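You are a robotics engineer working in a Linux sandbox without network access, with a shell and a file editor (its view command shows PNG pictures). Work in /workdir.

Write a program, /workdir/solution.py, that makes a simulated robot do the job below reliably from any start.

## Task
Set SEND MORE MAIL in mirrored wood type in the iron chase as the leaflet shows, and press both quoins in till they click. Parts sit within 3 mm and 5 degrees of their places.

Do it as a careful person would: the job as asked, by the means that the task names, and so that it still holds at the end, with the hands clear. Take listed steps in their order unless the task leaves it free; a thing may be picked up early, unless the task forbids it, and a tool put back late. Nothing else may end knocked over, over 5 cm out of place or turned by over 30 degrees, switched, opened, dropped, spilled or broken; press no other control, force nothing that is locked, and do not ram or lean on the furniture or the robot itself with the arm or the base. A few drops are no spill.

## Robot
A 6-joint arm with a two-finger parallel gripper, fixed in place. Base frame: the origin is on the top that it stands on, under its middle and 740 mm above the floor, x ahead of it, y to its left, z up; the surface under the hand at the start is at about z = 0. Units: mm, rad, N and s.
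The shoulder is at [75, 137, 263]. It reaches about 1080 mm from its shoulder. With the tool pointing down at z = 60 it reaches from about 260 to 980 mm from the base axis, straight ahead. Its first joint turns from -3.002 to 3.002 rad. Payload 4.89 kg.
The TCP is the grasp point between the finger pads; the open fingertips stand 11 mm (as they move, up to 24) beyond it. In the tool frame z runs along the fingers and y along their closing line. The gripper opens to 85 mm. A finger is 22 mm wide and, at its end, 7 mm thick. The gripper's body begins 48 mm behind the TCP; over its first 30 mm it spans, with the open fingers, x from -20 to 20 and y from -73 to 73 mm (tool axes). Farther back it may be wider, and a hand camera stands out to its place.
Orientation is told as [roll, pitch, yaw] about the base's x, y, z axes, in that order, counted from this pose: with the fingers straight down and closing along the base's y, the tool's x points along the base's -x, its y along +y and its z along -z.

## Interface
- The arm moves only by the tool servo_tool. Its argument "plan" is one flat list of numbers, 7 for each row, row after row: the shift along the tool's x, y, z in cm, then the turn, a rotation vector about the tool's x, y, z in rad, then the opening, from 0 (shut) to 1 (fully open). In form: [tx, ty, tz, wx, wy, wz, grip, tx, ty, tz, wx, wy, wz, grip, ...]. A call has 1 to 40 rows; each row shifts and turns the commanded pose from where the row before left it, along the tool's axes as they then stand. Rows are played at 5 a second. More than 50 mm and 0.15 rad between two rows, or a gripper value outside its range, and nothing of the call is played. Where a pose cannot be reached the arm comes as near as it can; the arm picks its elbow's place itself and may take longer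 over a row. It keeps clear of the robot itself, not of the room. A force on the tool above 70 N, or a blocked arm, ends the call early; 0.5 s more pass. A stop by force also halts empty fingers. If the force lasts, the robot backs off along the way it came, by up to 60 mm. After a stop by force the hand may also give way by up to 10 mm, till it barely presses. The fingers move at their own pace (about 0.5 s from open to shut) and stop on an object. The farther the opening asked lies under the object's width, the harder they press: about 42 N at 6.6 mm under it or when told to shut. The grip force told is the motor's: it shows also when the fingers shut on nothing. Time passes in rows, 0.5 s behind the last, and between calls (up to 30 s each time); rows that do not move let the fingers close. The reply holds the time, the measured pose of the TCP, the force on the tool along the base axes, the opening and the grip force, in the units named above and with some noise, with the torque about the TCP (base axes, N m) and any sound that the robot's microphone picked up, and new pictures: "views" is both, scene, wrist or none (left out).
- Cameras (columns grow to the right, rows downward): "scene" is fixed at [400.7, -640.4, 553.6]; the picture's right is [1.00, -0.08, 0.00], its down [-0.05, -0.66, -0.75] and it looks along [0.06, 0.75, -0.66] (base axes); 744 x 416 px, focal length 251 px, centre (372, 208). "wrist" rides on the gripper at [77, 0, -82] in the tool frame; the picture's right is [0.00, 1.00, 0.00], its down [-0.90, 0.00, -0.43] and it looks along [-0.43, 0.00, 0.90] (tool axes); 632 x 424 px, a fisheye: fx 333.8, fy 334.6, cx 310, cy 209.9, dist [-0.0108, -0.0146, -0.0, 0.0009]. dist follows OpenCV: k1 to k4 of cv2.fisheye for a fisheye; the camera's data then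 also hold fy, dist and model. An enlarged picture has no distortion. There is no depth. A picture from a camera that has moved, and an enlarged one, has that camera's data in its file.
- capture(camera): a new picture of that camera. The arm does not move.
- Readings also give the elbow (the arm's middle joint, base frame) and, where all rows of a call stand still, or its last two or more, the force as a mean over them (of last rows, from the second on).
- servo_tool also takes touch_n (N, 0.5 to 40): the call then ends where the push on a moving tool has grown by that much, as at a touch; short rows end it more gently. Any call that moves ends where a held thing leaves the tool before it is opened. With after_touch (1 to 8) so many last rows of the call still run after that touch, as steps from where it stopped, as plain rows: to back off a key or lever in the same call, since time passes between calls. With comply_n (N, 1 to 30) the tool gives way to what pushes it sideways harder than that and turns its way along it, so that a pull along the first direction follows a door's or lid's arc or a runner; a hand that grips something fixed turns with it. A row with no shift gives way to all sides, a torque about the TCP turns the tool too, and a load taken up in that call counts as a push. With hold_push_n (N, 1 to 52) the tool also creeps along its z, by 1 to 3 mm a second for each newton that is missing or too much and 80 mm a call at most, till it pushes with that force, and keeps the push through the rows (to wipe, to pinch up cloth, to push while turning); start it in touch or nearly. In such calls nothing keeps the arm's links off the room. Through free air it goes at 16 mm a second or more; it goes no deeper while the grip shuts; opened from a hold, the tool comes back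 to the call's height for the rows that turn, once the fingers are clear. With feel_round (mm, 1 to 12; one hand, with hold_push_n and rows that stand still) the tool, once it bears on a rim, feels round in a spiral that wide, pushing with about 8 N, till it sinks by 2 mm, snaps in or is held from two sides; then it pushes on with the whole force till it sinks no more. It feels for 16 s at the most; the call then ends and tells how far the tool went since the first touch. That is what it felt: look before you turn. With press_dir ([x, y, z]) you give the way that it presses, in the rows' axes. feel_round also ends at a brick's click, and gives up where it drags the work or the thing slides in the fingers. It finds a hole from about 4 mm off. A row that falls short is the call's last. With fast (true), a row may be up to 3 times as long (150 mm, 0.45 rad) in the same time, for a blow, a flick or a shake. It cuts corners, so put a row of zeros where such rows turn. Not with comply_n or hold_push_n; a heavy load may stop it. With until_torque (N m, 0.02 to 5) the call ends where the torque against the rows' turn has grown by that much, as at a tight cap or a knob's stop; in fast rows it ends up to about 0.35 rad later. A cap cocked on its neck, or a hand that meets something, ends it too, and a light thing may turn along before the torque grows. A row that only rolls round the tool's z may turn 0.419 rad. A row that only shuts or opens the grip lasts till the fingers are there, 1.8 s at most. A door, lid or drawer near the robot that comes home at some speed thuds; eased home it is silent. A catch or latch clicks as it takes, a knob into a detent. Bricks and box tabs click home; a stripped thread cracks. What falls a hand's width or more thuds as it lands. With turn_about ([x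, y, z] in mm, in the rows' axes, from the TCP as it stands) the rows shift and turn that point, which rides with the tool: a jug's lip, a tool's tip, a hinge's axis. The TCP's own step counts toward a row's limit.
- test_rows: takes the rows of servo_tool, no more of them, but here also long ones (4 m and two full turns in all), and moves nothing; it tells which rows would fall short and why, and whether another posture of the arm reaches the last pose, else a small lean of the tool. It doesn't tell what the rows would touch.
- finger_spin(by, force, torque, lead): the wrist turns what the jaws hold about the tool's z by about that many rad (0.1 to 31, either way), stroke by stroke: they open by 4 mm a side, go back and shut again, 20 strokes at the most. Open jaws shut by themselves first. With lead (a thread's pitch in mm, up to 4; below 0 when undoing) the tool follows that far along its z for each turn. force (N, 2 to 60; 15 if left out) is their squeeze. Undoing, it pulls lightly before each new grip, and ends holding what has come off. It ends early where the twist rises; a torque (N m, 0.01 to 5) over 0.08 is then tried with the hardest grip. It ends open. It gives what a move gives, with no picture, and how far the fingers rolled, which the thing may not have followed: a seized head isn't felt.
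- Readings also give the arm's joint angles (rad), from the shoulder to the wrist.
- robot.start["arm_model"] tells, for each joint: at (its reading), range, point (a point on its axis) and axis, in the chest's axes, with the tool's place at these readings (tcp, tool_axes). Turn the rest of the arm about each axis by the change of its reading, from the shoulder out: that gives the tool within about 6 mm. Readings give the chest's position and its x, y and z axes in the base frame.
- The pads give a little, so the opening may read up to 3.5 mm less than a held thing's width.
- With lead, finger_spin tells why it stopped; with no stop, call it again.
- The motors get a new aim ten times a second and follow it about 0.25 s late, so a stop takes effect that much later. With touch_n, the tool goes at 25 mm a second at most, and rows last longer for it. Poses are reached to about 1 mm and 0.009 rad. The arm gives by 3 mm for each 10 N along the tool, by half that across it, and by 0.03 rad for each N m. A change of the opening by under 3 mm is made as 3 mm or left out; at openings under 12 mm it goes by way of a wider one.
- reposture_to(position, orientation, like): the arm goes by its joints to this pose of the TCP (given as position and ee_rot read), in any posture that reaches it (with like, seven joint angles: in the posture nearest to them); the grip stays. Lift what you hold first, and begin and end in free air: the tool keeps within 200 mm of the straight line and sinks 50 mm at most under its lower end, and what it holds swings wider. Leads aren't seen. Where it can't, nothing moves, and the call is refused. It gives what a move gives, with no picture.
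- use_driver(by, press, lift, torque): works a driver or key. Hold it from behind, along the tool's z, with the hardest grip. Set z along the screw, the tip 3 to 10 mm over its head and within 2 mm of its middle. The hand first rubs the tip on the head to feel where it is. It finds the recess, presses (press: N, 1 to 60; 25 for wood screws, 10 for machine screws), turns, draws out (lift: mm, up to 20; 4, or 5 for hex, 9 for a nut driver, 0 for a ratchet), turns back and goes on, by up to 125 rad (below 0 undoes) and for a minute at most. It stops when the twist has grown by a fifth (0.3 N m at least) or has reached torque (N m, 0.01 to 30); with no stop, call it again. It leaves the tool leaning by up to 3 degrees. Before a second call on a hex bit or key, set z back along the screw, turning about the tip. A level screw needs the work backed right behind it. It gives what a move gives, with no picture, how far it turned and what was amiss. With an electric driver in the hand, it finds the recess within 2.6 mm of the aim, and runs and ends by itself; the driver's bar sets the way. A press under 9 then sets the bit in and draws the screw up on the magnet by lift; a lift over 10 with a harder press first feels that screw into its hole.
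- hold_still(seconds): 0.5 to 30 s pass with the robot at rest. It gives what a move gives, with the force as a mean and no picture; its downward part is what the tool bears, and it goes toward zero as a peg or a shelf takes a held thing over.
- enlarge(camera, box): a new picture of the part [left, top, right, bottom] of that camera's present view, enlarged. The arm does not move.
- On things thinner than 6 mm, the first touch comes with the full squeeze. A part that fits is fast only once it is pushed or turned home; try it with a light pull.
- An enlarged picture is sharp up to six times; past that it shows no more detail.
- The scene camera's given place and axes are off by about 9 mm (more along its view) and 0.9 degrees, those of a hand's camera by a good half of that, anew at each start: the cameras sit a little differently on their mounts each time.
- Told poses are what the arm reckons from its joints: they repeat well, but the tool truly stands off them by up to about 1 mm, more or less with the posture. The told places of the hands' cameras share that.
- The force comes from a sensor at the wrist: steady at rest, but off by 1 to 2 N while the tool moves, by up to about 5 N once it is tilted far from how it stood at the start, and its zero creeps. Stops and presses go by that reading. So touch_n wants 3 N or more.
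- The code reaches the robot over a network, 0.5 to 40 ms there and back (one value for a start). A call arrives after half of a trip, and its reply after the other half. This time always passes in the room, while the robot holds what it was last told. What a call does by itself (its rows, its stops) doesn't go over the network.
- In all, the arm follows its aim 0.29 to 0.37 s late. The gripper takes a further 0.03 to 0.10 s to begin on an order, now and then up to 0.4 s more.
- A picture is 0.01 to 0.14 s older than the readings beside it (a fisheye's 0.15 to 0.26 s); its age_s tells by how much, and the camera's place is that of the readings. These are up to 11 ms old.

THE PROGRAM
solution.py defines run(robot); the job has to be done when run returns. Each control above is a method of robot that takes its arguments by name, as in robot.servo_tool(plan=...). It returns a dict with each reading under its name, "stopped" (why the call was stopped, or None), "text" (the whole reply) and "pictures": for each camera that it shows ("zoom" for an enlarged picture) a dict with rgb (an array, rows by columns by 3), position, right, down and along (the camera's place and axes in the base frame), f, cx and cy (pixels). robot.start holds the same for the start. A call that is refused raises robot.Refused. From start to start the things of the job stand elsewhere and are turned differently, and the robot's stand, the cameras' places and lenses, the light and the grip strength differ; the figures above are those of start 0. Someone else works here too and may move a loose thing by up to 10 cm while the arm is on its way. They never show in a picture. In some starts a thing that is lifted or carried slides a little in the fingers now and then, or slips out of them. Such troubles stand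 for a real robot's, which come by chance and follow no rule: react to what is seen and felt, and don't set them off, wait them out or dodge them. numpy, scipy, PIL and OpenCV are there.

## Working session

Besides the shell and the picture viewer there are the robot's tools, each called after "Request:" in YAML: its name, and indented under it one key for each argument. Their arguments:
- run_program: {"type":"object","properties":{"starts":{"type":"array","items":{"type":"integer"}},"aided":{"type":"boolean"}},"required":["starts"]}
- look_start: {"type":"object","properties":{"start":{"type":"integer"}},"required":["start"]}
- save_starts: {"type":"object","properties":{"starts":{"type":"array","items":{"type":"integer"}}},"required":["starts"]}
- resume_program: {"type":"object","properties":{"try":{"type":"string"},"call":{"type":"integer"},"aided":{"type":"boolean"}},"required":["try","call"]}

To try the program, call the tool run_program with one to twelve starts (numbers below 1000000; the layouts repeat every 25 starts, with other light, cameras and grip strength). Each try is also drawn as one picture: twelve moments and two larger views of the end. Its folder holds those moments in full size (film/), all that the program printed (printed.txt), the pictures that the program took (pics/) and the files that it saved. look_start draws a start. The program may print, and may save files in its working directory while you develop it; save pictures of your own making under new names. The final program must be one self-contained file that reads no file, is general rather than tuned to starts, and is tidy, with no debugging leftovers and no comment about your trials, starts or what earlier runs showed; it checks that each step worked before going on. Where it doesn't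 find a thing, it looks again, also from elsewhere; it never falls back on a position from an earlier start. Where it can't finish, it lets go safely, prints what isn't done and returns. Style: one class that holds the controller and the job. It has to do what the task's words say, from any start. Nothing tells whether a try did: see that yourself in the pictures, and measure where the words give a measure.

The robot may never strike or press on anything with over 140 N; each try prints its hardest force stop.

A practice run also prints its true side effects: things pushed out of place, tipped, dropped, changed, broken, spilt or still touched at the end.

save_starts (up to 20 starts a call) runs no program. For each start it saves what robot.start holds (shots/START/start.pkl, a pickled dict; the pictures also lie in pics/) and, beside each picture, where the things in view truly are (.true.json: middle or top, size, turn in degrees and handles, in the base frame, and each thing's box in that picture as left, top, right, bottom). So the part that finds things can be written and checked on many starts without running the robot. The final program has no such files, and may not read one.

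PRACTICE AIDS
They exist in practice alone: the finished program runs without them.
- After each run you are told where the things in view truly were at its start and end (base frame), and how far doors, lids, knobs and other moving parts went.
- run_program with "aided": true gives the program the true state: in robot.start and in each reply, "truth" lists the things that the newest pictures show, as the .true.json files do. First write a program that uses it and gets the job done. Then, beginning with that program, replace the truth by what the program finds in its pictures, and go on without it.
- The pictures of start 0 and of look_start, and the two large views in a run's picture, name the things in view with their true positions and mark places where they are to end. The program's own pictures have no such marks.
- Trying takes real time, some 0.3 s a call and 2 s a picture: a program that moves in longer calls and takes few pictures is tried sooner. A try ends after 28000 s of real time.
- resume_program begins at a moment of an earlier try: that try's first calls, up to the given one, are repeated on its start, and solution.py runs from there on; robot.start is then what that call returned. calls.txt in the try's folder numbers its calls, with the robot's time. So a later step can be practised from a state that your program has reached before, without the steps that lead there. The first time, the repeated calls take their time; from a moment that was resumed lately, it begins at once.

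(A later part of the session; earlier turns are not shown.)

```bash
cd /workdir && cat src/50_handle.py
```

```text
    # ------------------------------------------------------------------ choosing grips

    def approachable(self, grips):
        """Those of the grips that the open hand can reach and lift from, the best first."""
        kept = []
        for opening in {grip.opening for grip in grips}:
            group = [grip for grip in grips if grip.opening == opening]
            positions, axes = stack([(grip.position, grip.axes) for grip in group])
            fingers = axes[..., 2]
            room = np.min([self.slack(positions + shift, axes, opening, laden=False) - needed for shift, needed in
                           ((0, 0), (-20 * fingers, 0), (-HOVER * fingers, 3), (LIFT * UP, 1))], axis=0)
            effort = np.abs(posture(positions, axes).angles[:, 3] - posture(self.position, self.axes).angles[3])
            kept += [(grip.cost + 0.03 * roll, grip) for grip, spare, roll in zip(group, room, effort) if spare >= 0]
        return [grip for _, grip in sorted(kept, key=lambda entry: entry[0])]

    def setting_grips(self, part, slot):
        """The upright grips by which a part can go straight into its slot."""
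        way, grips = setting_way(slot.kind), []
        for alike, sign, spare in product(part.kind.alike, (1, -1), (14, 7)):
            axes = part.axes @ alike
            if axes[2, 2] > 0.9:
                local = tool_axes(sign * np.eye(3)[1 - way.closing])
                offset = way.tips + tip_reach(way.width) * UP
                end = self.in_chase(*(slot.centre + offset + [0, -way.short, 26])), self.chase.axes @ local
                grips.append(Record(position=part.centre + axes @ offset, axes=axes @ local, width=way.width,
                                    opening=max(way.width, 2 * part.kind.half[way.closing]) + spare,
                                    part_axes=axes, cost=1 / spare, end=end, end_pitch=0.0))
        if not grips:
            return []
        ends = stack([grip.end for grip in grips])
        starts = stack([(grip.position, grip.axes) for grip in grips])
        room = np.minimum(self.slack(*ends, way.width + 6, laden=False, but=part),
                          30 + self.slack(ends[0] - 26 * UP, ends[1], 0.0, laden=False))
        for grip, roll in zip(grips, np.abs(posture(*ends).angles - posture(*starts).angles)[:, 3]):
            grip.cost += 0.03 * roll
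        return self.approachable([grip for grip, spare in zip(grips, room) if spare > 0])

    def shifting_grips(self, part, flip):
        """Grips by which a part can be laid down elsewhere, as it lies or a quarter turn nearer to upright."""
        kind, grips = part.kind, []
        level = levelled(part.axes)
        floor, top = np.sort(points_of(part)[:, 2])[[0, -1]]
        pad = np.array([(x, 0, -back) for x in np.linspace(-10, 10, 9) for back in np.arange(1.0, 30, 2.5)])
        pitches = np.radians([45, 55, 62, 38, -38] if flip else [0, 12, 25, 38, 50, 60, -15, -30])
        for closing, sign, pitch in product(range(4 - len(kind.blocks)), (1, -1), pitches):
            width = 2 * kind.half[closing]
            if abs(part.axes[2, closing]) > 0.5 or width > 60:
                continue
            side = unit(np.cross(UP, sign * part.axes[:, closing]))
            axes = tool_axes(side, pitch)
            end_pitch = pitch - flip * np.sign(pitch) * PI / 2 + turn_vector(level @ part.axes.T) @ axes[:, 1]
            up = part.axes.T @ axes @ tool_axes(side, end_pitch)[2]
            if flip and flips_needed(kind, up) >= flips_needed(kind, level[2]):
                continue
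            balls = np.concatenate(hand_balls(width))
            length = np.abs(side @ part.axes) @ kind.half
            heights = floor + TIP_CLEARANCE + PAD_HALF_WIDTH * abs(np.sin(pitch)) + np.array([0, 4, 8])
            if top - floor > 60 or is_askew(part):
                heights = np.r_[heights, part.centre[2] + np.array([-8, -3, 2, 10, 30])]
            for along, tip_height in product(np.linspace(-length, length, 9 if length > 30 else 13), heights):
                tip = np.r_[(part.centre + along * side)[:2], tip_height]
                touching = (tip + pad @ axes.T - part.centre) @ part.axes
                touching = touching[(np.abs(touching) < kind.half).all(axis=1)]
                position = tip - tip_reach(width) * axes[:, 2]
                clearance = ((position + balls[:, :3] @ axes.T - part.centre) @ part.axes @ up - balls[:, 3]).min()
                if len(touching) >= 5 and clearance > (kind.corners @ up).min() + TIP_CLEARANCE - 0.4:
                    cost = (6 / len(touching) + np.linalg.norm(touching.mean(axis=0)) / 50 + 0.6 * (pitch < 0)
                            + 0.8 * max(abs(pitch), abs(end_pitch)))
                    grips += [Record(position=position, axes=axes, width=width, opening=width + spare,
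                                     part_axes=part.axes, end_pitch=end_pitch, cost=cost + 3 / spare)
                              for spare in (14, 8)]
        return self.approachable(grips)

    def next_grips(self, part, slot):
        """The grips that bring a part that lies level nearer to being set."""
        if flips_needed(part.kind, part.axes[2]):
            return self.shifting_grips(part, flip=True)
        return self.setting_grips(part, slot)

    def landing(self, held, grip, slot):
        """A hand pose that lays a held part on a free spot of the table from where it can go on, or None."""
        outline = cv2.convexHull(np.float32(self.spread + [self.chase.centre[:2]]))
        spots = level_grid(self.chase.centre, yaw_of(self.chase.axes), (1000, 700), 35).reshape(-1, 3)
        spots = spots[[cv2.pointPolygonTest(outline, (x, y), True) > 10 for x, y, _ in spots]]
        room = np.min([box_distance(spots, *box) for box in self.obstacles()] + [self.stand_distance(spots)]
                      + [np.linalg.norm(spots - place, axis=1) - 60 for place in self.shunned], axis=0)
        cost = (np.linalg.norm(spots - grip.position, axis=1) / 6 + np.linalg.norm(spots - self.chase.centre, axis=1) / 6
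                + np.abs(np.linalg.norm(spots, axis=1) - 640) / 3 - 2 * room.clip(max=110))
        axes = np.array([tool_axes(heading(yaw), grip.end_pitch) for yaw in np.arange(16) * PI / 8])
        for spot in [spots[k] for k in np.argsort(cost) if room[k] > 35][:25]:
            lying = [resting(held.kind, levelled(tool @ held.axes), spot, self.table) for tool in axes]
            positions = np.array([part.centre for part in lying]) - axes @ held.centre
            spare = np.min([self.slack(positions + shift, axes, grip.width + 14, laden=False) - needed
                            for shift, needed in ((6 * UP, 5), (-HOVER * axes[..., 2], 8), (LIFT * UP, 8))], axis=0)
            angles = posture(positions, axes).angles
            effort = np.abs(angles - posture(grip.position, grip.axes).angles).sum(axis=1) + np.abs(angles[:, 2])
            for k in [k for k in np.argsort(effort) if spare[k] > 0][:5]:
                if self.clearance(outline_of(lying[k])) > 15 and self.next_grips(lying[k], slot):
                    return positions[k], axes[k]
        return None

    def clearance(self, points, but=None):
        """How near a set of points, or each of several sets, comes to anything on the table."""
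        distances = [box_distance(points, *box) for box in self.obstacles(but)] + [self.stand_distance(points)]
        return np.min(distances, axis=(0, -1))

    def choose_grip(self, part, slot, shift=0.0):
        """The grip to take a part by, were it shifted, with the pose to lay it down in unless it can go
        straight into its slot. None if there is no such grip."""
        upright = not flips_needed(part.kind, levelled(part.axes)[2])
        loose, others = self.loose, [other for other in self.loose if other is not part]
        part = moved(part, shift)
        try:
            self.loose = others + [part]
            for grip in self.setting_grips(part, slot)[:1] if upright and not is_askew(part) else []:
                return Record(**vars(grip), landing=None)
            for flip in (True, False)[upright:]:
                self.loose = others + [part]
                for grip in self.shifting_grips(part, flip)[:12:4]:
                    self.loose = others
                    landing = self.landing(in_hand(part, grip), grip, slot)
                    if landing is not None:
                        return Record(**vars(grip), landing=landing)
            return None
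        finally:
            self.loose = loose

    # ------------------------------------------------------------------ handling parts

    def pick(self, part, grip):
        """Goes over a part, looks at it again, and lifts it. Returns whether the grip still suited it."""
        self.opening = grip.opening
        self.travel(grip.position - HOVER * grip.axes[:, 2], grip.axes)
        found = self.look_again(part)
        rotation = found.axes @ part.axes.T
        position, axes = found.centre + rotation @ (grip.position - part.centre), rotation @ grip.axes
        if np.linalg.norm(turn_vector(rotation)) > 0.3 or self.slack(position[None], axes[None])[0] < -2:
            return False
        self.move(position - 27 * axes[:, 2], axes)
        if self.move(position, step=5.0, touch_n=5.0):
            self.lose(found, "or something beside it was in the way of the fingers")
        self.set_opening(max(grip.width - 9, 0.0))
        self.rest(2)
        if not -3.5 < self.reading["opening"] - grip.width < 1.5:
            self.set_opening(grip.opening)
            self.lose(found, "was not gripped properly")
        self.forget(found)
        position, axes = self.measured()
        self.held = Record(kind=part.kind, centre=(found.centre - position) @ axes * [1, 0, 1],
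                           axes=grip.axes.T @ grip.part_axes, opening=self.reading["opening"], grip=grip)
        self.move(self.position + LIFT * UP, step=15.0)
        self.check_held()
        return True

    def held_part(self):
        """Where the held part is in the room."""
        position, axes = self.measured()
        return Record(kind=self.held.kind, centre=position + axes @ self.held.centre, axes=axes @ self.held.axes)

    def check_held(self):
        if self.held is not None and self.reading["opening"] < self.held.opening - 3:
            part, self.held = self.held_part(), None
            self.lose(part, "slipped out of the fingers")

    def release(self, spare):
        """Opens the fingers by a little. Returns the part, as it was held."""
        self.check_held()
        part, opening = self.held_part(), self.held.opening + spare
        self.held = None
        self.set_opening(opening)
        self.rest(2)
        return part

    def lay_down(self, position, axes):
        """Lays the held part on the table and draws the hand back."""
        self.travel(position + LIFT * UP, axes)
        self.check_held()
        if self.move(position + 9 * UP, step=5.0, touch_n=4.0):
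            self.shunned.append(self.held_part().centre * [1, 1, 0])
            raise RuntimeError(f"something was in the way of the {self.held.kind.name}")
        self.touch(-12 * UP)
        part = self.release(14)
        self.note(resting(part.kind, levelled(part.axes), part.centre, self.table))
        self.move(self.position - HOVER * self.axes[:, 2], step=15.0)

    def fingertip_poses(self, part):
        """The poses in which the shut fingertips can lie on a part's top: where, and at what effort."""
        level = np.argsort(np.abs(part.axes[2]))
        normal = part.axes[:, level[2]] * np.sign(part.axes[2, level[2]])
        top = part.centre + normal * ((points_of(part) - part.centre) @ normal).max()
        reaches = [(k, share * (part.kind.half[k] - 4)) for k in level[:2] for share in (0.5, 1.0)]
        spots = np.array([0 * UP] + [sign * length * part.axes[:, k] for k, length in reaches for sign in (1, -1)])
        grid = np.array(list(product([posture(top, TOOL_DOWN).angles[0]], (0, 0.25, -0.25, -0.5, 0.5, 0.65, 0.8, 0.95),
                                     (0, 0.3, -0.3, 0.6, -0.6), np.linspace(-PI, PI, 9)[1:-1])))
        towards_chase = posture(top, tool_axes(self.chase.axes[:, 0])).angles[3]
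        grid[:, 3] += (towards_chase + PI / 8) % (PI / 4) - PI / 8 if self.floor_at(top) > self.table else 0
        axes, fingers = axes_at(grid), hand_balls(0.0)[0]
        balls = fingers[:, :3] @ axes.transpose(0, 2, 1) - fingers[:, 3:] * UP
        lowest = balls[..., 2] < balls[..., 2].min(axis=1, keepdims=True) + 0.5
        contacts = (balls * lowest[..., None]).sum(axis=1) / lowest.sum(axis=1, keepdims=True)
        effort = np.abs(grid[:, 1:3]) @ [5, 7] + 0.1 * np.abs(grid[:, 3] - posture(self.position, self.axes).angles[3])
        spot, turned = np.indices((len(spots), len(grid))).reshape(2, -1)
        positions, axes = top + spots[spot] - contacts[turned], axes[turned]
        room = np.minimum(*(self.slack(positions + height * UP, axes, 0.0, but=part) for height in (1, LIFT)))
        effort = effort[turned] + 0.1 * np.linalg.norm(spots[spot], axis=1) - 0.2 * room.clip(max=5)
        return Record(positions=positions[room > 0], axes=axes[room > 0], spots=spots[spot][room > 0],
                      effort=effort[room > 0])

    def dragging_pose(self, part, poses, shift):
        """The best of the fingertip poses for taking a part along by a shift, or None."""
        order = np.argsort(poses.effort + 0.2 * np.linalg.norm(np.cross(poses.spots, unit(shift)), axis=1))[:120]
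        for group in np.split(order, [15]):
            if len(group):
                room = np.min([self.slack(poses.positions[group] + offset, poses.axes[group], 0.0, but=part)
                               for offset in (UP + shift / 2, UP + shift, LIFT * UP + shift)], axis=0)
                for best in group[room > 0]:
                    return poses.positions[best], poses.axes[best]
        return None

    def drag(self, pose, shift):
        """Rests the shut fingertips lightly on a part, and slides it along under them."""
        self.opening = 0.0
        self.travel(pose[0] + LIFT * UP, pose[1])
        if self.move(pose[0] + 7 * UP, step=5.0, touch_n=3.0) or self.touch(-12 * UP):
            self.move(self.position - UP)
            self.move(self.position + shift, step=4.0, touch_n=6.0)
        self.move(self.position + (LIFT + 15) * UP)

    def drag_free(self, part, slot):
        """Slides a part that cannot be gripped where it lies to where it has more room, or is nearer."""
        shifts = np.concatenate([length * heading(yaw_of(self.chase.axes) + np.arange(16) * PI / 8)
                                 for length in (12, 22, 40, 70, 110, 160)])
        outline = outline_of(part)
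        outline[:, 2] = outline[:, 2].clip(min=outline[:, 2].min() + 4)
        room = self.clearance(outline + (np.linspace(0, 1, 9)[:, None, None] * shifts)[:, :, None], but=part)
        beyond = (np.abs(np.linalg.norm(part.centre + shifts, axis=1) - 620) - 200).clip(0)
        cost = np.linalg.norm(shifts, axis=1) / 5 + beyond / 6 - room[-1].clip(max=30)
        passable = [shifts[k] for k in np.argsort(cost) if room[1:, k].min() > min(room[0, k] - 0.5, 3)]
        poses = self.fingertip_poses(part)
        options = [(self.dragging_pose(part, poses, shift), shift) for shift in passable]
        options = [option for option in options if option[0] is not None]
        if not options:
            self.lose(part, "can be neither gripped nor slid")
        promising = (option for option in options[:50] if self.choose_grip(part, slot, 0.85 * option[1]))
        pose, shift = options[0] if is_askew(part) else next(promising, options[self.random.integers(len(options))])
        self.drag(pose, shift)
        self.forget(part)
        self.note(moved(part, shift))
        if is_askew(part):
            self.lose(self.loose[-1], "has to be looked at anew")
        self.look_again(self.loose[-1])
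```

```bash
cd /workdir && cat src/60_set.py; cat tails/dev.py tails/full.py; cat rs.sh lg.sh
```

```text
    # ------------------------------------------------------------------ setting parts in the chase

    def hold_at(self, x, y, bottom):
        """Where the hand has to be for the held part to be above a place in the chase."""
        return self.in_chase(x, y, bottom + self.held.kind.half[2]) - self.axes @ self.held.centre

    def carry_to(self, x, y, axes):
        """Carries the held part to above a place in the chase, round what is set rather than over it."""
        place = self.in_chase(x, y, TYPE_TOP + 12 + self.held.kind.half[2]) - axes @ self.held.centre
        start = self.local(self.held_part().centre)
        if self.forme and start[1] > y + 30 and abs(start[0]) > OUTER[0]:
            beside = np.sign(start[0]) * (INNER[0] + self.held.kind.radius)
            self.travel_to_any([(place + (beside - x) * self.chase.axes[:, 0], axes)])
            self.check_held()
        self.travel(place, axes)
        self.check_held()

    def push(self, x, start, end, tips, astride=False):
        """Pushes towards the chase's head with the shut fingers' back, or with the sides of the spread ones.

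        Returns where the leading face met resistance, or None.
        """
        along, choices = self.chase.axes[:, 1], []
        self.opening, lead = (60.0, PAD_HALF_WIDTH) if astride else (0.0, FINGERTIP)
        position = self.in_chase(x, start - lead, tips + tip_reach(self.opening))
        above = position + (TYPE_TOP + 8 - tips) * UP
        for sign in (1, -1):
            axes = tool_axes(sign * self.chase.axes[:, int(astride)])
            places = np.array([position, above, position + 30 * UP + (end - start) * along])
            room = self.slack(places, np.tile(axes, (3, 1, 1))).clip(max=[0, 4, 4]).sum()
            roll = abs(posture(position, axes).angles[3] - posture(self.position, self.axes).angles[3])
            choices.append((room - 0.3 * roll, axes))
        self.travel(above, max(choices, key=lambda choice: choice[0])[1])
        met = None
        if not self.move(position, step=4.0, touch_n=4.0):
            if self.move(self.position + (end - start) * along, step=2.0, touch_n=4.0):
                met = start + dot(self.measured()[0] - position, along)
            self.move(self.position - 3 * along)
        self.move(np.r_[self.position[:2], above[2]])
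        return met

    def push_up(self, slot):
        """Pushes a part towards the chase's head. Returns how far short of its slot it was felt to stop, or None."""
        kind = slot.kind
        x, y, _ = self.local(self.forme[slot.number].centre)
        bump = (FINGER - FINGERTIP) * bool(kind.face)       # type stands high enough to meet the finger's thick part
        start = max(y - kind.half[1] - bump - 3.5, 2 * FINGERTIP + 2 - INNER[1])
        home = slot.centre[1] - kind.half[1] - bump
        if kind.name == "reglet":
            met = self.push(x, start, home + 7, BED + 2, astride=True)
        else:
            limit = INNER[0] - PAD_HALF_WIDTH - 2.5
            met = self.push(np.clip(x + setting_way(kind).tips[0], -limit, limit), start, home + 7, RIM - 4.7)
        return None if met is None else home - met

    def nudge(self, slot, x, y=0.0):
        """Slides a part in the chase with the fingertips on its top."""
        part, shift = self.forme[slot.number], self.chase.axes @ [x, y, 0]
        pose = self.dragging_pose(part, self.fingertip_poses(part), shift)
        if pose is not None:
            self.drag(pose, shift)

    def set_in_line(self, slot, axes):
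        """Lowers the held part at the foot of the chase, and stands it short of its slot against its neighbour."""
        x, y = slot.centre[0] - 6, slot.centre[1] - setting_way(slot.kind).short
        self.carry_to(x, min(y, -43.0), axes)
        self.move(self.position - (TYPE_TOP + 7 - BED) * UP, step=5.0, touch_n=3.0) or self.touch(-8 * UP)
        self.check_held()
        if self.local(self.held_part().centre)[2] > slot.centre[2] + 8:
            raise RuntimeError(f"the {slot.kind.name} does not go down to the bed")
        self.move(self.position + 1.5 * UP)
        short = y - self.local(self.held_part().centre)[1]
        if short > 1 and self.move(self.position + short * self.chase.axes[:, 1], step=5.0, touch_n=5.0):
            self.check_held()
            raise RuntimeError(f"something is in the way of the {slot.kind.name}")
        self.touch(14 * self.chase.axes[:, 0])
        return self.release(5)

    def set_in_gap(self, slot, axes):
        """Lowers the held part into its gap as far as the fingers can go, feeling for the way, and lets it down."""
        way, name = setting_way(slot.kind), slot.kind.name
        x, y = slot.centre[0], slot.centre[1] - way.short
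        tips = way.tips[2] + slot.kind.half[2]
        depth = max(RIM + 1.5 - tips, BED + 4)
        self.carry_to(x, y, axes)
        for aside in (0, -1, 1, -2, 2, -3, 3):
            place = (x, y + aside) if name == "quoin" else (x + aside, y)
            self.move(self.hold_at(*place, TYPE_TOP + 8))
            self.move(self.hold_at(*place, TYPE_TOP + 2 if name == "side strip" else RIM + 4))
            self.move(self.hold_at(*place, depth), step=2.0, touch_n=3.0)
            self.check_held()
            if self.local(self.held_part().centre)[2] - slot.kind.half[2] < depth + 5:
                if name == "foot strip":            # with the fingers above the type, it can go right up to it
                    self.move(self.hold_at(*place, TYPE_TOP + 1 - tips))
                    self.touch((way.short + 1) * self.chase.axes[:, 1])
                return self.release(4)
            self.move(self.position + 8 * UP)
        raise RuntimeError(f"the {name} does not go into its gap")

    def in_slot(self, slot):
        return Record(kind=slot.kind, centre=self.in_chase(*slot.centre), axes=self.chase.axes)

    def offset(self, part, slot):
        """How far a part is off its slot, along and across the lines."""
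        return (self.local(part.centre) - slot.centre)[:2]

    def misplacement(self, part, slot):
        """How badly a part sits: aside, short of its slot, or askew. It cannot lie beyond its slot."""
        x, y = self.offset(part, slot)
        return max(abs(x), -y - 0.5, abs(yaw_of(self.chase.axes.T @ part.axes)) / 0.03)

    def inspect(self, slot):
        """Looks at a slot from above. Returns the part that is there, or None."""
        expected = self.in_slot(slot)
        distance = 120 + 1.2 * slot.kind.radius
        near = expected.centre + (distance - 82) * UP - 55 * self.axes[:, 0], self.axes
        suits = self.axes[2, 2] < -0.99 and self.slack(*stack([near]))[0] > 5
        if not self.travel_to_any([near] if suits else self.vantages(expected.centre, distance + 30)):
            raise RuntimeError("there is no place to look into the chase from")
        view = self.zoom(points_of(expected), 20)
        canvas = self.forme_canvas(view, expected.centre + 8 * UP, 2 * slot.kind.radius + 60)
        found = refine_lying(canvas, expected, reach=3.2, tops_only=True)
        self.on_inspect(view, canvas, expected, found)
        return found if is_there(found) else None

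    def forme_canvas(self, view, centre, size):
        """A canvas of the forme, in which pale wood that lies low takes on the colour of the type round it."""
        canvas = make_canvas(view, centre, size, FINE_STEP, self.chase.axes @ spin(0.3))
        canvas.matches["pale"] = np.maximum(canvas.matches["pale"], canvas.matches["wood"].clip(max=0.6))
        return canvas

    def on_inspect(self, *arguments):
        pass

    def settle(self, slot, short=None):
        """Makes sure that a part sits in its slot, and nudges it there. One that will not go counts as astray."""
        for tolerance in (1.6, 1.9, 2.2, 2.6):
            part = self.inspect(slot)
            if part is None:
                break
            self.forme[slot.number] = part
            if max(self.misplacement(part, slot), short or 0.0) < tolerance:
                return
            x = self.offset(part, slot)[0]
            if abs(x) >= tolerance:
                self.nudge(slot, -x - np.sign(x) * (slot.kind.name != "quoin"))
            if slot.kind.name != "quoin":
                short = self.push_up(slot)
        self.lose(self.forme.pop(slot.number), "does not sit in its slot")

    def settle_by_touch(self, slot):
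        """Like settle(), for the foot strip, which is hard to see on the dark bed."""
        for _ in range(4):
            self.forme[slot.number] = self.in_slot(slot)
            short = self.push_up(slot)
            if short is not None and abs(short) < 2.6:
                return
            self.forme[slot.number] = moved(self.in_slot(slot), -8 * self.chase.axes[:, 1])
            self.nudge(slot, 0.0, 8.0)
        self.lose(self.forme.pop(slot.number), "does not lie against the type")

    def set_part(self, slot):
        """Sets the held part in its slot."""
        name, axes, clicks = slot.kind.name, self.held.grip.end[1], self.clicks
        part = self.set_in_gap(slot, axes) if name == "quoin" or "strip" in name else self.set_in_line(slot, axes)
        self.forme[slot.number] = resting(part.kind, levelled(part.axes), part.centre, self.table + BED)
        self.move(np.r_[self.position[:2], self.table + TYPE_TOP + 12 + tip_reach(0)], step=10.0)
        if name == "foot strip":
            self.settle_by_touch(slot)
        else:
            self.settle(slot, None if name == "quoin" else self.push_up(slot))
        if name == "quoin" and self.clicks > clicks:
            self.locked.add(slot.number)

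    def doubtful_slots(self):
        """Looks over all that is set. Returns the slots whose parts seem to be out of place."""
        if not self.travel_to_any(self.vantages(self.in_chase(0, 0, RIM), 270)):
            raise RuntimeError("there is no place to look at the forme from")
        view = self.zoom(self.in_chase(0, 0, RIM) + corners(np.r_[INNER, 5]) @ self.chase.axes.T, 12)
        canvas, doubtful = self.forme_canvas(view, self.in_chase(0, 0, RIM), 270), []
        for slot in [SLOTS[number] for number in sorted(self.forme) if SLOTS[number].kind.name != "foot strip"]:
            found = refine_lying(canvas, self.in_slot(slot), tops_only=True)
            self.on_check(view, slot, found)
            if not is_there(found) or self.misplacement(found, slot) > 2.4:
                doubtful.append(slot)
        return doubtful

    def tidy_forme(self):
        for slot in self.doubtful_slots():
            self.settle(slot)

    def confirm_forme(self):
        """Looks at the locked forme, and touches it no more."""
        for slot in self.doubtful_slots():
            part = self.inspect(slot)
            if part is None or self.misplacement(part, slot) > 3.0:
                raise RuntimeError(f"the {slot.kind.name} seems to be out of place in the locked forme")

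    def on_check(self, *arguments):
        pass

    def press_quoin(self, slot):
        """Presses a quoin straight down, harder and harder, till it clicks. One that does not is set anew."""
        quoin = self.forme[slot.number]
        pose = self.dragging_pose(quoin, self.fingertip_poses(quoin), np.zeros(3))
        if pose is None:
            raise RuntimeError("a quoin cannot be reached")
        self.opening = 0.0
        self.travel(pose[0] + LIFT * UP, pose[1])
        self.move(pose[0] + 9 * UP)
        self.rest(2)
        clicks, zero, depth = self.clicks, np.array(self.reading["ft_force"]), 0.0
        self.touch(-11 * UP)
        while self.clicks == clicks and self.reading["ft_force"][2] - zero[2] < PRESS_FORCE and depth < 40:
            self.move(self.position + 0.15 * (self.reading["ft_force"] - zero) * [1, 1, 0] - 1.8 * UP)
            depth += 1.8
        self.move(self.position + (depth + LIFT) * UP, step=10.0)
        if self.clicks == clicks:
            self.lose(self.forme.pop(slot.number), "did not click")
        self.locked.add(slot.number)

    # ------------------------------------------------------------------ the job

    def advance(self, slot):
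        """Takes the next step towards filling a slot."""
        parts = [part for part in self.loose if part.kind is slot.kind]
        if self.held is not None:
            landing = self.landing(self.held, self.held.grip, slot)
            if landing is None:
                raise RuntimeError(f"there is no room to lay the {slot.kind.name} down")
            self.lay_down(*landing)
        elif self.lost is not None:
            lost, self.lost = self.lost, None
            self.look_for(lost.kind, lost.centre)
        elif not parts:
            self.look_for(slot.kind, self.chase.centre)
        else:
            grip = self.choose_grip(parts[-1], slot)
            if grip is None:
                self.drag_free(parts[-1], slot)
            elif self.pick(parts[-1], grip):
                self.set_part(slot) if grip.landing is None else self.lay_down(*grip.landing)

    def get_clear(self):
        """Lifts the hand out of whatever it is among, and takes note if it has lost its part."""
        self.rest(3)
        try:
            self.check_held()
        except RuntimeError:
            pass
        for _ in range(4):
            if self.slack(self.position[None], self.axes[None])[0] > 8 or self.position[2] > self.table + 130:
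                break
            self.move(self.position + 20 * (UP if self.held else unit(UP - self.axes[:, 2])), step=10.0)

    def persist(self, step, *arguments, times=3):
        """Does a step, and begins it anew after a mishap."""
        for attempt in range(1, times + 1):
            try:
                return step(*arguments)
            except (RuntimeError, self.robot.Refused) as trouble:
                self.on_trouble(trouble)
                self.get_clear()
                if attempt == times:
                    raise

    def on_trouble(self, trouble):
        pass

    def fill(self, slot):
        """Fetches a part for a slot, turns it upright if need be, and sets it."""
        for _ in range(8):
            if slot.number in self.forme:
                return
            self.advance(slot)
        if slot.number not in self.forme:
            raise RuntimeError(f"the {slot.kind.name} could not be set")

    def compose(self):
        """Sets what is not yet set in the leaflet's order, checks it, and presses the quoins home."""
        for slot in SLOTS:
            if slot.number not in self.forme:
                self.persist(self.fill, slot, times=8)
                if slot.number in LINE_ENDS:
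                    self.nudge(slot, 3.5)
                    self.tidy_forme()
        if not self.locked:
            self.tidy_forme()
        for slot in SLOTS:
            if slot.kind.name == "quoin" and slot.number not in self.locked:
                self.press_quoin(slot)

    def let_go(self):
        """Lowers a part that is still held onto whatever lies under it, and leaves it there."""
        if self.held is not None:
            self.move(self.position - (points_of(self.held_part())[:, 2].min() - self.table + 2) * UP,
                      step=4.0, touch_n=3.0)
            self.release(10)
            self.move(self.position - HOVER * self.axes[:, 2], step=15.0)

    def withdraw(self):
        """Lifts the hand clear of everything."""
        self.get_clear()
        self.travel_to_any([(np.r_[self.position[:2], max(self.position[2], height)], self.axes)
                            for height in (250, 180, 120)])

    def work(self):
        """Does the job, or as much of it as it can."""
        for steps in ((self.survey, self.compose, self.confirm_forme), (self.let_go,), (self.put_stands_back,), (self.withdraw,)):
            try:
                for step in steps:
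                    self.persist(step)
            except (RuntimeError, self.robot.Refused) as trouble:
                print(f"Not done: {trouble}.")
        unset = [slot.kind.name for slot in SLOTS if slot.number not in self.forme]
        if unset or len(self.locked) < 2:
            print(f"Not set: {', '.join(unset) or 'nothing'}. Quoins pressed home: {len(self.locked)} of 2.")
        else:
            print("The forme is set, and both quoins have clicked home.")


import os, pickle, time as _time, traceback
np.set_printoptions(suppress=True, precision=1, linewidth=200)
PAL = dict(table=(90, 120, 90), grey=(160, 160, 160), wood=(40, 140, 230), dark=(40, 20, 60), pale=(170, 230, 250), red=(30, 30, 200), brass=(0, 255, 255), ink=(40, 20, 60))
def slim(v): return {**vars(v), 'rgb': v.rgb.astype(np.uint8), 'free': np.packbits(v.free), 'shape': v.free.shape}
class Spy:
    def __init__(s, r): s.r = r; s.start = r.start; s.Refused = r.Refused; s.n = 0; s.log = open('log.txt', 'w')
    def __getattr__(s, n):
        def f(**k):
            d = getattr(s.r, n)(**k); s.n += 1
            if 'position' in d and n not in ('capture', 'enlarge'):
                extra = [l[:110] for l in d['text'].split('\n') if l.split(':')[0] not in ('time', 'position', 'ee_rot', 'ft_force', 'mean force', 'torque', 'opening', 'gripper_force', 'joint angles', 'elbow', 'chest position', 'chest axes', 'hardest press of base, trunk or arm so far', "joints allow a turn about the tool's z of", 'stops so far')]
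                j = s.job; p = np.array(d['position']); loc = j.local(p) if j.chase is not None else p
                print(f"   #{s.n} t{d['time']:.0f} rows{len(k.get('plan', []))//7} {'T' if 'touch_n' in k else ''}", loc, 'F', d['ft_force'], 'op', d['opening'], d['gripper_force'], extra or '', file=s.log, flush=True)
            else: print(f"   #{s.n} {n}", file=s.log, flush=True)
            if d.get('truth'): s.truth = d['truth']
            return d
        return f
class Dev(Compositor):
    def say(s, *a): print(f'[{s.robot.n}]', *a, file=s.robot.log, flush=True)
    def desc(s, p): return f"{p.kind.name} at {s.local(p.centre)} up {p.axes[2].round(1)} yaw {np.degrees(yaw_of(s.chase.axes.T @ p.axes)):.1f} q {getattr(p, 'quality', 0):.2f}"
    def dump(s, tag, view, **k): pickle.dump(dict(view=slim(view), chase=s.chase, pose=s.measured(), **k), open(f'd{s.robot.n:04d}_{tag}.pkl', 'wb'))
    def note(s, p): s.say('note', s.desc(p)); super().note(p)
    def fill(s, slot): s.say('FILL', slot.number, slot.kind.name); os.path.exists(f'state_s{slot.number:02d}.pkl') or s.state(f's{slot.number:02d}'); super().fill(slot)
    def state(s, tag): pickle.dump({**{k: v for k, v in vars(s).items() if k not in ('robot', 'reading', 'lens', 'zooms')}, 'call': s.robot.n}, open(f'state_{tag}.pkl', 'wb'))
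    def choose_grip(s, part, slot, *shift):
        if shift: return super().choose_grip(part, slot, *shift)
        t = _time.time(); g = super().choose_grip(part, slot)
        s.say('grip', s.desc(part), None if g is None else (np.degrees(posture(g.position, g.axes).angles), getattr(g, 'end_pitch', None), g.opening, None if g.landing is None else s.local(g.landing[0])), f'{_time.time() - t:.1f}s'); return g
    troubles = 0
    def on_trouble(s, t):
        s.say('TROUBLE', t); print(s.robot.n, t); s.troubles += 1
        if s.troubles > 9: raise KeyError('too many troubles')
    def on_study(s, canvases, guess, part):
        s.say('STUDY', s.desc(guess), '->', part and s.desc(part), part and is_askew(part), part and s.true_near(part))
        pickle.dump(dict(views=[slim(v) for v in s.zooms[-len(canvases):]], guess=guess, part=part, known=s.known(), chase=s.chase, table=s.table), open(f'd{s.robot.n:04d}_study.pkl', 'wb'))
    zooms = ()
    def on_check(s, view, slot, found):
        s.say('check', slot.number, slot.kind.name, s.offset(found, slot), round(found.quality, 2))
        s.robot.checked = vars(s.robot).get('truth')
        if slot.number == 0: s.dump('check', view, part=found)
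    def report(s):
        tr = vars(s.robot).get('checked') or []
        out = []
        for t in tr:
            c = s.local(np.array(t['centre'])); k = min(SLOTS, key=lambda q: np.linalg.norm(q.centre - c)); yaw = (t['yaw'] - np.degrees(yaw_of(s.chase.axes)) + 180) % 360 - 180
            out.append(f"{t['name'].replace('letter ', '').replace(' block', '')[:4]}>{k.kind.name[:4]} {(c - k.centre)[0]:.1f},{(c - k.centre)[1]:.1f},{yaw:.0f}" + (f" tilt{t['tilt']}" if t['tilt'] else ''))
        off = [o for o in out if 'tilt' in o and 'tilt180' not in o or max(map(abs, map(float, o.split()[1].split(',')[:2]))) > 1.6 or min(int(o.split()[1].split(',')[2]) % 180, -int(o.split()[1].split(',')[2]) % 180) > 1 or abs(int(o.split()[1].split(',')[2])) > 90 and o[0] in 'sedmral' and o[1] == '>']
        print(len(out), 'checked; off:', ' | '.join(off))
        print('leans', sum('leant' in l for l in open('log.txt')), 'drags', sum('DRAG' in l for l in open('log.txt')))
    def lose(s, part, reason):
        if s.zooms: s.dump('lose', s.zooms[-1], part=part)
        super().lose(part, reason)
    def zoom(s, *a): v = super().zoom(*a); s.zooms = (*s.zooms[-3:], v); return v
    def drag(s, pose, shift): s.say('DRAG', s.local(pose[0]), shift @ s.chase.axes, np.degrees(posture(*pose).angles)); super().drag(pose, shift)
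    def push_up(s, slot): r = super().push_up(slot); s.say('short', r and round(r, 1)); return r
    def on_inspect(s, view, canvas, part, found):
        s.say('INSPECT', part.kind.name, 'off', (found.centre - part.centre) @ s.chase.axes, 'yaw', np.degrees(turn_vector(found.axes @ part.axes.T)[2]).round(1), 'q', round(found.quality, 2)); s.dump('insp', view, part=part)
def start(robot):
    spy = Spy(robot); j = Dev(spy); spy.job = j; return j
def resume(robot, path):
    j = start(robot); st = pickle.load(open('/workdir/runs/' + path, 'rb')); j.robot.n = st.pop('call'); vars(j).update(st)
    for p in j.loose + list(j.forme.values()) + ([j.held] if j.held else []): p.kind = KINDS[p.kind.name]
    j.look()
    return j
def _las(s, st):
    c = st.centre; r = Compositor.look_at_stand(s, st); s.say('STAND', r, s.local(c), '->', s.local(st.centre), np.degrees(yaw_of(s.chase.axes.T @ st.axes)).round(1), 'room', s.shoulder_room(st).round()); return r
Dev.look_at_stand = _las
def true_near(s, p):
    tr = getattr(s.robot, 'truth', None) if 'truth' in vars(s.robot) else None
    if not tr: return ''
    t = min(tr, key=lambda t: np.linalg.norm(np.array(t['centre']) - p.centre))
    if np.linalg.norm(np.array(t['centre']) - p.centre) > 60: return ''
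    return f"TRUE {t['name'][:9]} {s.local(np.array(t['centre']))} yaw {(t['yaw'] - np.degrees(yaw_of(s.chase.axes)) + 180) % 360 - 180:.0f} tilt {t['tilt']} size {t['size']}"
Dev.true_near = true_near
def run(robot):
    j = start(robot)
    try: j.work()
    finally: j.state('end'); j.report()
#!/bin/bash
# rs.sh RUN tag : build a resuming solution; prints the call to resume at
sed "s#STATE#$1/state_$2.pkl#" tails/r.py > /tmp/r.py; ./build.sh /tmp/r.py
python3 -c "
import pickle,main; print('call', pickle.load(open('runs/$1/state_$2.pkl','rb'))['call'])"
#!/bin/bash
# lg.sh RUN from to
awk -v a=$2 -v b=$3 '{ if (match($0,/[#\[][0-9]+/)) n=substr($0,RSTART+1,RLENGTH-1)+0; if (n>=a && n<=b) print }' runs/$1/log.txt | sed -E "s/'hardest press of base[^']*',? ?//; s/\[\]//; s/stopped in row ([0-9]+): the force on the tool changed.*/STOP\1/" | sed 's/  */ /g; s/\[ /[/g' | cut -c1-${4:-170}
```

```bash
cd /workdir && ./lg.sh 031_start0 490 560 200 | grep -v '^ #' ; ls runs/031_start0 | head -80 | tr '\n' ' '
```

```text
[508] short -0.6
[510] INSPECT spacer off [0.8 5.6 0. ] yaw -1.8 q 0.96
[510] DRAG [-46.7 -27.9 47.1] [3.5 -0. 0. ] [-22.1 -14.3 -0.1 112.9]
[518] check 0 S [-0.7 -0.8] 0.73
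[518] check 1 E [0.4 -0.1] 0.8
[518] check 2 N [-0.4 0. ] 0.8
[518] check 3 D [0. -0.5] 0.81
[518] check 4 reglet [0. 0.2] 0.81
[518] check 5 M [0. -1.2] 0.74
[518] check 6 O [-0.5 -0.7] 0.87
[518] check 7 R [-0.4 -0.8] 0.8
[518] check 8 E [-0.8 -0.8] 0.74
[518] check 9 reglet [-0.4 -3. ] 0.74
[518] check 10 M [0. -3.] 0.74
[518] check 11 A [-0.1 -2.8] 0.86
[518] check 12 I [-0.4 -2.4] 0.76
[518] check 13 L [-0.1 -0.4] 0.81
[518] check 14 spacer [-0.4 3.6] 0.94
[520] INSPECT reglet off [-0.4 -2.8 0. ] yaw -0.4 q 0.82
[523] short None
[525] INSPECT reglet off [0. -4.8 0. ] yaw 0.4 q 0.59
[528] short None
[530] INSPECT reglet off [-0. -4.8 0. ] yaw 0.4 q 0.61
[533] short None
[535] INSPECT reglet off [0. -4.8 0. ] yaw 0.4 q 0.58
[538] short None
[538] TROUBLE the reglet does not sit in its slot
[540] FILL 9 reglet
[544] note quoin at [184.1 -39.7 9. ] up [0. 1. 0.] yaw 157.0 q 0.86
[550] STUDY reglet at [10.2 -10.4 14. ] up [0. 0. 1.] yaw 1.5 q 0.42 -> reglet at [45.7 -4.2 63. ] up [1. 0. -0.] yaw -24.0 q -0.21 False TRUE letter m [49.1 18.1 18.3] yaw -0 tilt 0 size [35.0, 42.0,
calls.txt d0100_insp.pkl d0123_insp.pkl d0146_insp.pkl d0169_insp.pkl d0177_check.pkl d0227_insp.pkl d0250_insp.pkl d0273_insp.pkl d0297_insp.pkl d0320_insp.pkl d0328_check.pkl d0384_insp.pkl d0406_insp.pkl d0429_insp.pkl d0451_insp.pkl d0473_insp.pkl d0486_insp.pkl d0510_insp.pkl d0518_check.pkl d0520_insp.pkl d0525_insp.pkl d0530_insp.pkl d0535_insp.pkl d0538_lose.pkl d0550_study.pkl d0611_study.pkl d0943_study.pkl d2436_study.pkl d2774_study.pkl d3345_study.pkl film film.png log.txt pics printed.txt solution.py state_end.pkl state_s00.pkl state_s01.pkl state_s02.pkl state_s03.pkl state_s04.pkl state_s05.pkl state_s06.pkl state_s07.pkl state_s08.pkl state_s09.pkl state_s10.pkl state_s11.pkl state_s12.pkl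 state_s13.pkl state_s14.pkl 
```

```bash
cd /workdir && grep -n 'FILL 1[5-9]\|TROUBLE' runs/031_start1/log.txt | head -20; grep -n 'FILL 1[5-9]\|TROUBLE' runs/031_start4/log.txt | head -20
```

```text
431:[337] TROUBLE the reglet is no longer where it was
714:[555] FILL 15 side strip
741:[577] FILL 16 foot strip
766:[598] FILL 17 quoin
838:[653] TROUBLE the quoin does not sit in its slot
840:[654] FILL 17 quoin
886:[686] TROUBLE the quoin is no longer where it was
888:[687] FILL 17 quoin
937:[726] TROUBLE the quoin is no longer where it was
939:[727] FILL 17 quoin
977:[755] TROUBLE the quoin is no longer where it was
979:[756] FILL 17 quoin
1052:[816] TROUBLE the quoin is no longer where it was
1054:[817] FILL 17 quoin
1091:[844] TROUBLE the quoin is no longer where it was
1093:[845] FILL 17 quoin
1114:[862] TROUBLE the quoin can be neither gripped nor slid
1116:[863] FILL 17 quoin
1151:[888] TROUBLE the quoin is no longer where it was
1153:[889] TROUBLE the quoin is no longer where it was
221:[175] TROUBLE the D or something beside it was in the way of the fingers
464:[368] TROUBLE the R slipped out of the fingers
789:[615] FILL 15 side strip
815:[636] FILL 16 foot strip
878:[688] TROUBLE the foot strip does not lie against the type
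880:[689] FILL 16 foot strip
927:[730] TROUBLE the foot strip has to be looked at anew
929:[731] FILL 16 foot strip
1157:[951] TROUBLE the foot strip can be neither gripped nor slid
1159:[952] FILL 16 foot strip
1252:[1037] TROUBLE the foot strip can be neither gripped nor slid
1254:[1038] FILL 16 foot strip
1340:[1116] TROUBLE the foot strip can be neither gripped nor slid
1342:[1117] FILL 16 foot strip
1470:[1235] TROUBLE the foot strip can be neither gripped nor slid
1472:[1236] FILL 16 foot strip
2205:[1967] TROUBLE the foot strip could not be set
2207:[1968] FILL 16 foot strip
2923:[2683] TROUBLE the foot strip could not be set
```

```bash
cd /workdir && ./lg.sh 031_start0 345 540 150 | grep -v 'capture\|enlarge' | grep -v '^ #.*rows[0-9]* \[' | head -120
```

```text
 #345 t566 rows6 T [-341.6 -39.7 113.2] F [0.1, -0.2, 0.2] op 16.0 29.0 ['STOP6
[347] note reglet at [-350.2 -18.4 57. ] up [-1. 0. 0.] yaw -132.4 q 0.00
[348] grip reglet at [-350.2 -18.4 57. ] up [-1. 0. 0.] yaw -132.4 q 0.00 (array([-64.7, -33.9, 31.6, 37.9]), np.float64(-0.7853981633941125), np.floa
[350] note reglet at [-349.4 -18.1 57. ] up [-1. 0. 0.] yaw -132.4 q 0.88
 #352 t580 rows6 T [-367.1 -25.1 66.1] F [0.9, -0.2, 0.3] op 22.8 0.1 
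 #357 t591 rows6 T [-349.8 -8.6 35.4] F [-0.9, -0.8, -0.3] op 8.5 41.9 
 #358 t593 rows6 T [-350. -8.9 26.8] F [-0.9, -0.7, 0.2] op 8.5 41.5 ['STOP6
[360] note reglet at [-349.9 -18. 8. ] up [-0. -0. 1.] yaw -89.9 q 0.00
[361] grip reglet at [-349.9 -18. 8. ] up [-0. -0. 1.] yaw -89.9 q 0.00 (array([-49.7, -0. , -0. , -4.8]), 0.0, np.float64(22.5), None) 0.0s
[363] note reglet at [-350.4 -18.4 8. ] up [-0. -0. 1.] yaw -90.0 q 0.97
 #365 t602 rows6 T [-350.5 -18.5 28.6] F [-0.3, -0.7, 0.1] op 22.0 0.1 
 #370 t612 rows6 T [3.4 -42.9 39.9] F [-0.4, -0.4, -0.2] op 8.5 41.8 
 #371 t614 rows4 T [3.6 -43.1 34.6] F [0.1, -0.9, 0.3] op 8.5 42.4 ['STOP4
 #373 t616 rows4 T [3.6 -24.3 36.3] F [-0.1, -0.7, -0.3] op 8.5 42.4 
 #374 t618 rows7 T [9.4 -24.4 36.1] F [-0.5, -1.9, -0.5] op 8.5 41.8 ['STOP6
 #379 t628 rows8 T [9.4 -42.7 27.5] F [-0.3, -0.8, -0.1] op 60.5 0.0 
 #380 t631 rows15 T [9.3 -22.4 27.4] F [0.5, -1.4, -0.4] op 60.5 0.0 ['STOP14
[382] short 0.4
[384] INSPECT reglet off [-0.6 -0.6 0. ] yaw 0.0 q 0.91
[384] FILL 10 M
[384] grip M at [-408.3 -205.2 10. ] up [0. 0. 1.] yaw 50.5 q 0.74 (array([-53. , 0. , 0. , 31.5]), 0.0, np.float64(56.0), None) 0.0s
[386] note M at [-409.2 -205.5 10. ] up [0. 0. 1.] yaw 51.4 q 0.78
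 #388 t641 rows6 T [-408.6 -206.5 33.7] F [-0.5, -0.8, 0.2] op 56.5 0.1 
 #393 t651 rows6 T [42.8 -42.6 45.1] F [-0.6, -0.8, -0.3] op 42.0 41.2 
 #394 t653 rows4 T [42.5 -42.6 39.5] F [0.0, -0.6, 0.3] op 42.0 41.0 ['STOP4
 #396 t655 rows7 T [47.2 -42. 40.6] F [-1.1, -1.5, -0.4] op 42.0 40.8 ['STOP5
 #401 t662 rows5 T [47.4 -79. 41.3] F [-0.4, -1.1, -0.2] op 0.0 34.5 
 #402 t665 rows11 T [47.7 -64.9 41.9] F [0.8, -2.0, 0.1] op 0.0 34.0 ['STOP10
[404] short 0.2
[406] INSPECT M off [-0. -0.2 0. ] yaw 1.7 q 0.8
[406] FILL 11 A
[406] grip A at [-307.1 231.7 10. ] up [0. 0. 1.] yaw 42.3 q 0.76 (array([-45.7, 0. , 0. , -133. ]), 0.0, np.float64(56.0), None) 0.0s
[408] note A at [-305.2 229. 10. ] up [0. 0. 1.] yaw 41.0 q 0.78
 #410 t680 rows6 T [-305.6 228.6 33.8] F [-0.8, -0.9, 0.1] op 56.5 0.0 
 #416 t691 rows6 T [10.8 -42.5 44.9] F [0.0, -0.7, 0.1] op 42.0 42.0 
 #417 t693 rows4 T [10.8 -42.7 40. ] F [-0.3, -0.5, 0.3] op 42.0 41.4 ['STOP4
 #419 t695 rows7 T [14.8 -43.2 41.6] F [-1.2, -1.5, -0.7] op 42.0 41.2 ['STOP5
 #424 t702 rows5 T [15.7 -79.4 41.4] F [-0.4, -0.4, -0.1] op 0.0 33.4 
 #425 t705 rows11 T [15.5 -64.6 42.4] F [1.2, -1.6, -0.6] op 0.0 32.6 ['STOP10
[427] short -0.1
[429] INSPECT A off [-0.8 -1.5 0. ] yaw -0.4 q 0.89
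[429] FILL 12 I
[429] grip I at [-230.1 -19.7 10. ] up [0. 0. 1.] yaw -19.9 q 0.71 (array([-38.4, 0. , 0. , -63.5]), 0.0, np.float64(56.0), None) 0.0s
[431] note I at [-229.8 -21.9 10. ] up [0. 0. 1.] yaw -18.9 q 0.78
 #433 t714 rows6 T [-235.5 -20.6 33.8] F [-0.8, -0.8, -0.4] op 56.8 0.2 
 #438 t722 rows6 T [-16.2 -41.8 44.5] F [-0.6, -0.4, -0.2] op 42.0 34.7 
 #439 t724 rows4 T [-16.2 -42. 40.1] F [-0.5, -0.5, 0.5] op 42.0 34.4 ['STOP4
 #441 t726 rows7 T [-10.1 -42.5 42. ] F [-2.1, -1.6, -0.4] op 42.0 34.7 ['STOP6
 #446 t734 rows5 T [-10.4 -78.3 41.7] F [-0.5, -0.6, -0.1] op 0.0 33.8 
 #447 t736 rows11 T [-10.5 -64.9 41.7] F [0.4, -1.9, -0.7] op 0.0 33.3 ['STOP10
[449] short 0.2
[451] INSPECT I off [-1.6 -1.2 0. ] yaw 0.3 q 0.79
[451] FILL 13 L
[451] grip L at [-100.8 -184.9 10. ] up [0. 0. 1.] yaw -12.0 q 0.77 (array([-30.1, 0. , 0. , -63.1]), 0.0, np.float64(56.0), None) 0.0s
[453] note L at [-99.6 -185.5 10. ] up [0. 0. 1.] yaw -12.5 q 0.80
 #455 t745 rows6 T [-100.7 -185.1 33.6] F [-0.2, -1.0, 0.1] op 56.0 0.1 
 #460 t754 rows6 T [-30.1 -42.8 45. ] F [-0.5, -0.7, -0.1] op 42.0 41.7 
 #461 t755 rows4 T [-30. -42.6 39.8] F [0.1, -0.7, 0.3] op 42.0 41.1 ['STOP4
 #463 t758 rows7 T [-22.5 -43. 41.3] F [-1.6, -1.9, -0.5] op 42.0 41.4 ['STOP6
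 #468 t765 rows5 T [-23.3 -79. 41.5] F [-0.4, -0.3, -0.3] op 0.0 33.8 
 #469 t767 rows11 T [-23. -65. 41.5] F [0.7, -2.0, -0.5] op 0.0 33.8 ['STOP10
[471] short 0.3
[473] INSPECT L off [-1.7 -1.7 0. ] yaw -0.2 q 0.83
[473] DRAG [-24.2 -33.7 53.4] [2.7 -0. 0. ] [-20.6 0. 0. 24.4]
 #475 t778 rows6 T [-24.3 -34. 61.2] F [-0.4, -0.6, -0.3] op 0.0 34.1 
 #476 t779 rows6 T [-24.2 -34.1 53.5] F [0.1, -0.8, 0.7] op 0.0 31.9 ['STOP6
 #478 t781 rows1 T [-21.8 -33.5 53.4] F [-1.1, -2.1, 2.4] op 0.0 31.9 
 #481 t788 rows5 T [-26.3 -69.7 41.4] F [-0.1, -0.6, -0.1] op 0.0 33.6 
 #482 t790 rows7 T [-25.9 -64.4 42.4] F [1.1, -1.8, -0.4] op 0.0 33.5 ['STOP6
[484] short -0.3
[486] INSPECT L off [0.8 -0.1 0. ] yaw -1.9 q 0.84
[486] FILL 14 spacer
[486] grip spacer at [189.2 95.2 8. ] up [0. 0. 1.] yaw 101.3 q 0.96 (array([-1.3, 0. , 0. , 32.4]), 0.0, np.float64(56.0), None) 0.0s
[488] note spacer at [187.7 94.5 8. ] up [0. 0. 1.] yaw 100.3 q 0.93
 #490 t802 rows6 T [188.5 88. 26.1] F [0.2, -0.7, 0.1] op 56.5 0.2 
 #496 t814 rows6 T [-52.2 -50.9 36.6] F [-0.3, -0.6, -0.2] op 42.0 41.5 
 #497 t816 rows4 T [-52. -51. 32.] F [-0.5, -1.1, 0.5] op 42.0 41.2 ['STOP4
 #499 t818 rows1 T [-51.9 -48.7 33.5] F [-0.1, -0.8, -0.5] op 42.0 41.3 
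 #500 t819 rows7 T [-47.1 -48.8 33.5] F [-1.2, -2.1, -0.6] op 42.0 41.5 ['STOP5
 #505 t826 rows5 T [-46.6 -79.4 41.9] F [-0.6, -0.4, 0.0] op 0.0 34.2 
 #506 t830 rows14 T [-46.7 -58.9 41.9] F [0.5, -2.0, -0.5] op 0.0 33.4 ['STOP14
[508] short -0.6
[510] INSPECT spacer off [0.8 5.6 0. ] yaw -1.8 q 0.96
[510] DRAG [-46.7 -27.9 47.1] [3.5 -0. 0. ] [-22.1 -14.3 -0.1 112.9]
 #512 t838 rows6 T [-46.1 -27. 54.2] F [-0.7, -1.4, -0.3] op 0.0 34.2 
 #513 t840 rows6 T [-46.7 -28. 47.2] F [-0.4, -0.4, 0.4] op 0.0 33.8 ['STOP6
 #515 t841 rows1 T [-43. -28.2 47.2] F [-1.0, -2.5, 2.3] op 0.0 33.9 
[518] check 0 S [-0.7 -0.8] 0.73
[518] check 1 E [0.4 -0.1] 0.8
[518] check 2 N [-0.4 0. ] 0.8
[518] check 3 D [0. -0.5] 0.81
[518] check 4 reglet [0. 0.2] 0.81
[518] check 5 M [0. -1.2] 0.74
[518] check 6 O [-0.5 -0.7] 0.87
[518] check 7 R [-0.4 -0.8] 0.8
[518] check 8 E [-0.8 -0.8] 0.74
[518] check 9 reglet [-0.4 -3. ] 0.74
[518] check 10 M [0. -3.] 0.74
[518] check 11 A [-0.1 -2.8] 0.86
[518] check 12 I [-0.4 -2.4] 0.76
[518] check 13 L [-0.1 -0.4] 0.81
[518] check 14 spacer [-0.4 3.6] 0.94
[520] INSPECT reglet off [-0.4 -2.8 0. ] yaw -0.4 q 0.82
 #522 t854 rows8 T [9.5 -28.3 48.4] F [-0.6, -0.5, 0.6] op 60.5 0.4 ['STOP5
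[523] short None
[525] INSPECT reglet off [0. -4.8 0. ] yaw 0.4 q 0.59
 #527 t861 rows8 T [9.5 -30.7 48.2] F [-0.2, -1.2, 1.1] op 60.5 0.1 ['STOP5
[528] short None
[530] INSPECT reglet off [-0. -4.8 0. ] yaw 0.4 q 0.61
 #532 t867 rows8 T [9.7 -29.9 48.5] F [-0.8, -1.0, 1.0] op 60.5 0.5 ['STOP5
[533] short None
[535] INSPECT reglet off [0. -4.8 0. ] yaw 0.4 q 0.58
 #537 t873 rows8 T [9.5 -30.2 48.5] F [-0.1, -0.6, 0.1] op 60.5 0.4 ['STOP4
[538] short None
[538] TROUBLE the reglet does not sit in its slot
[540] FILL 9 reglet
```

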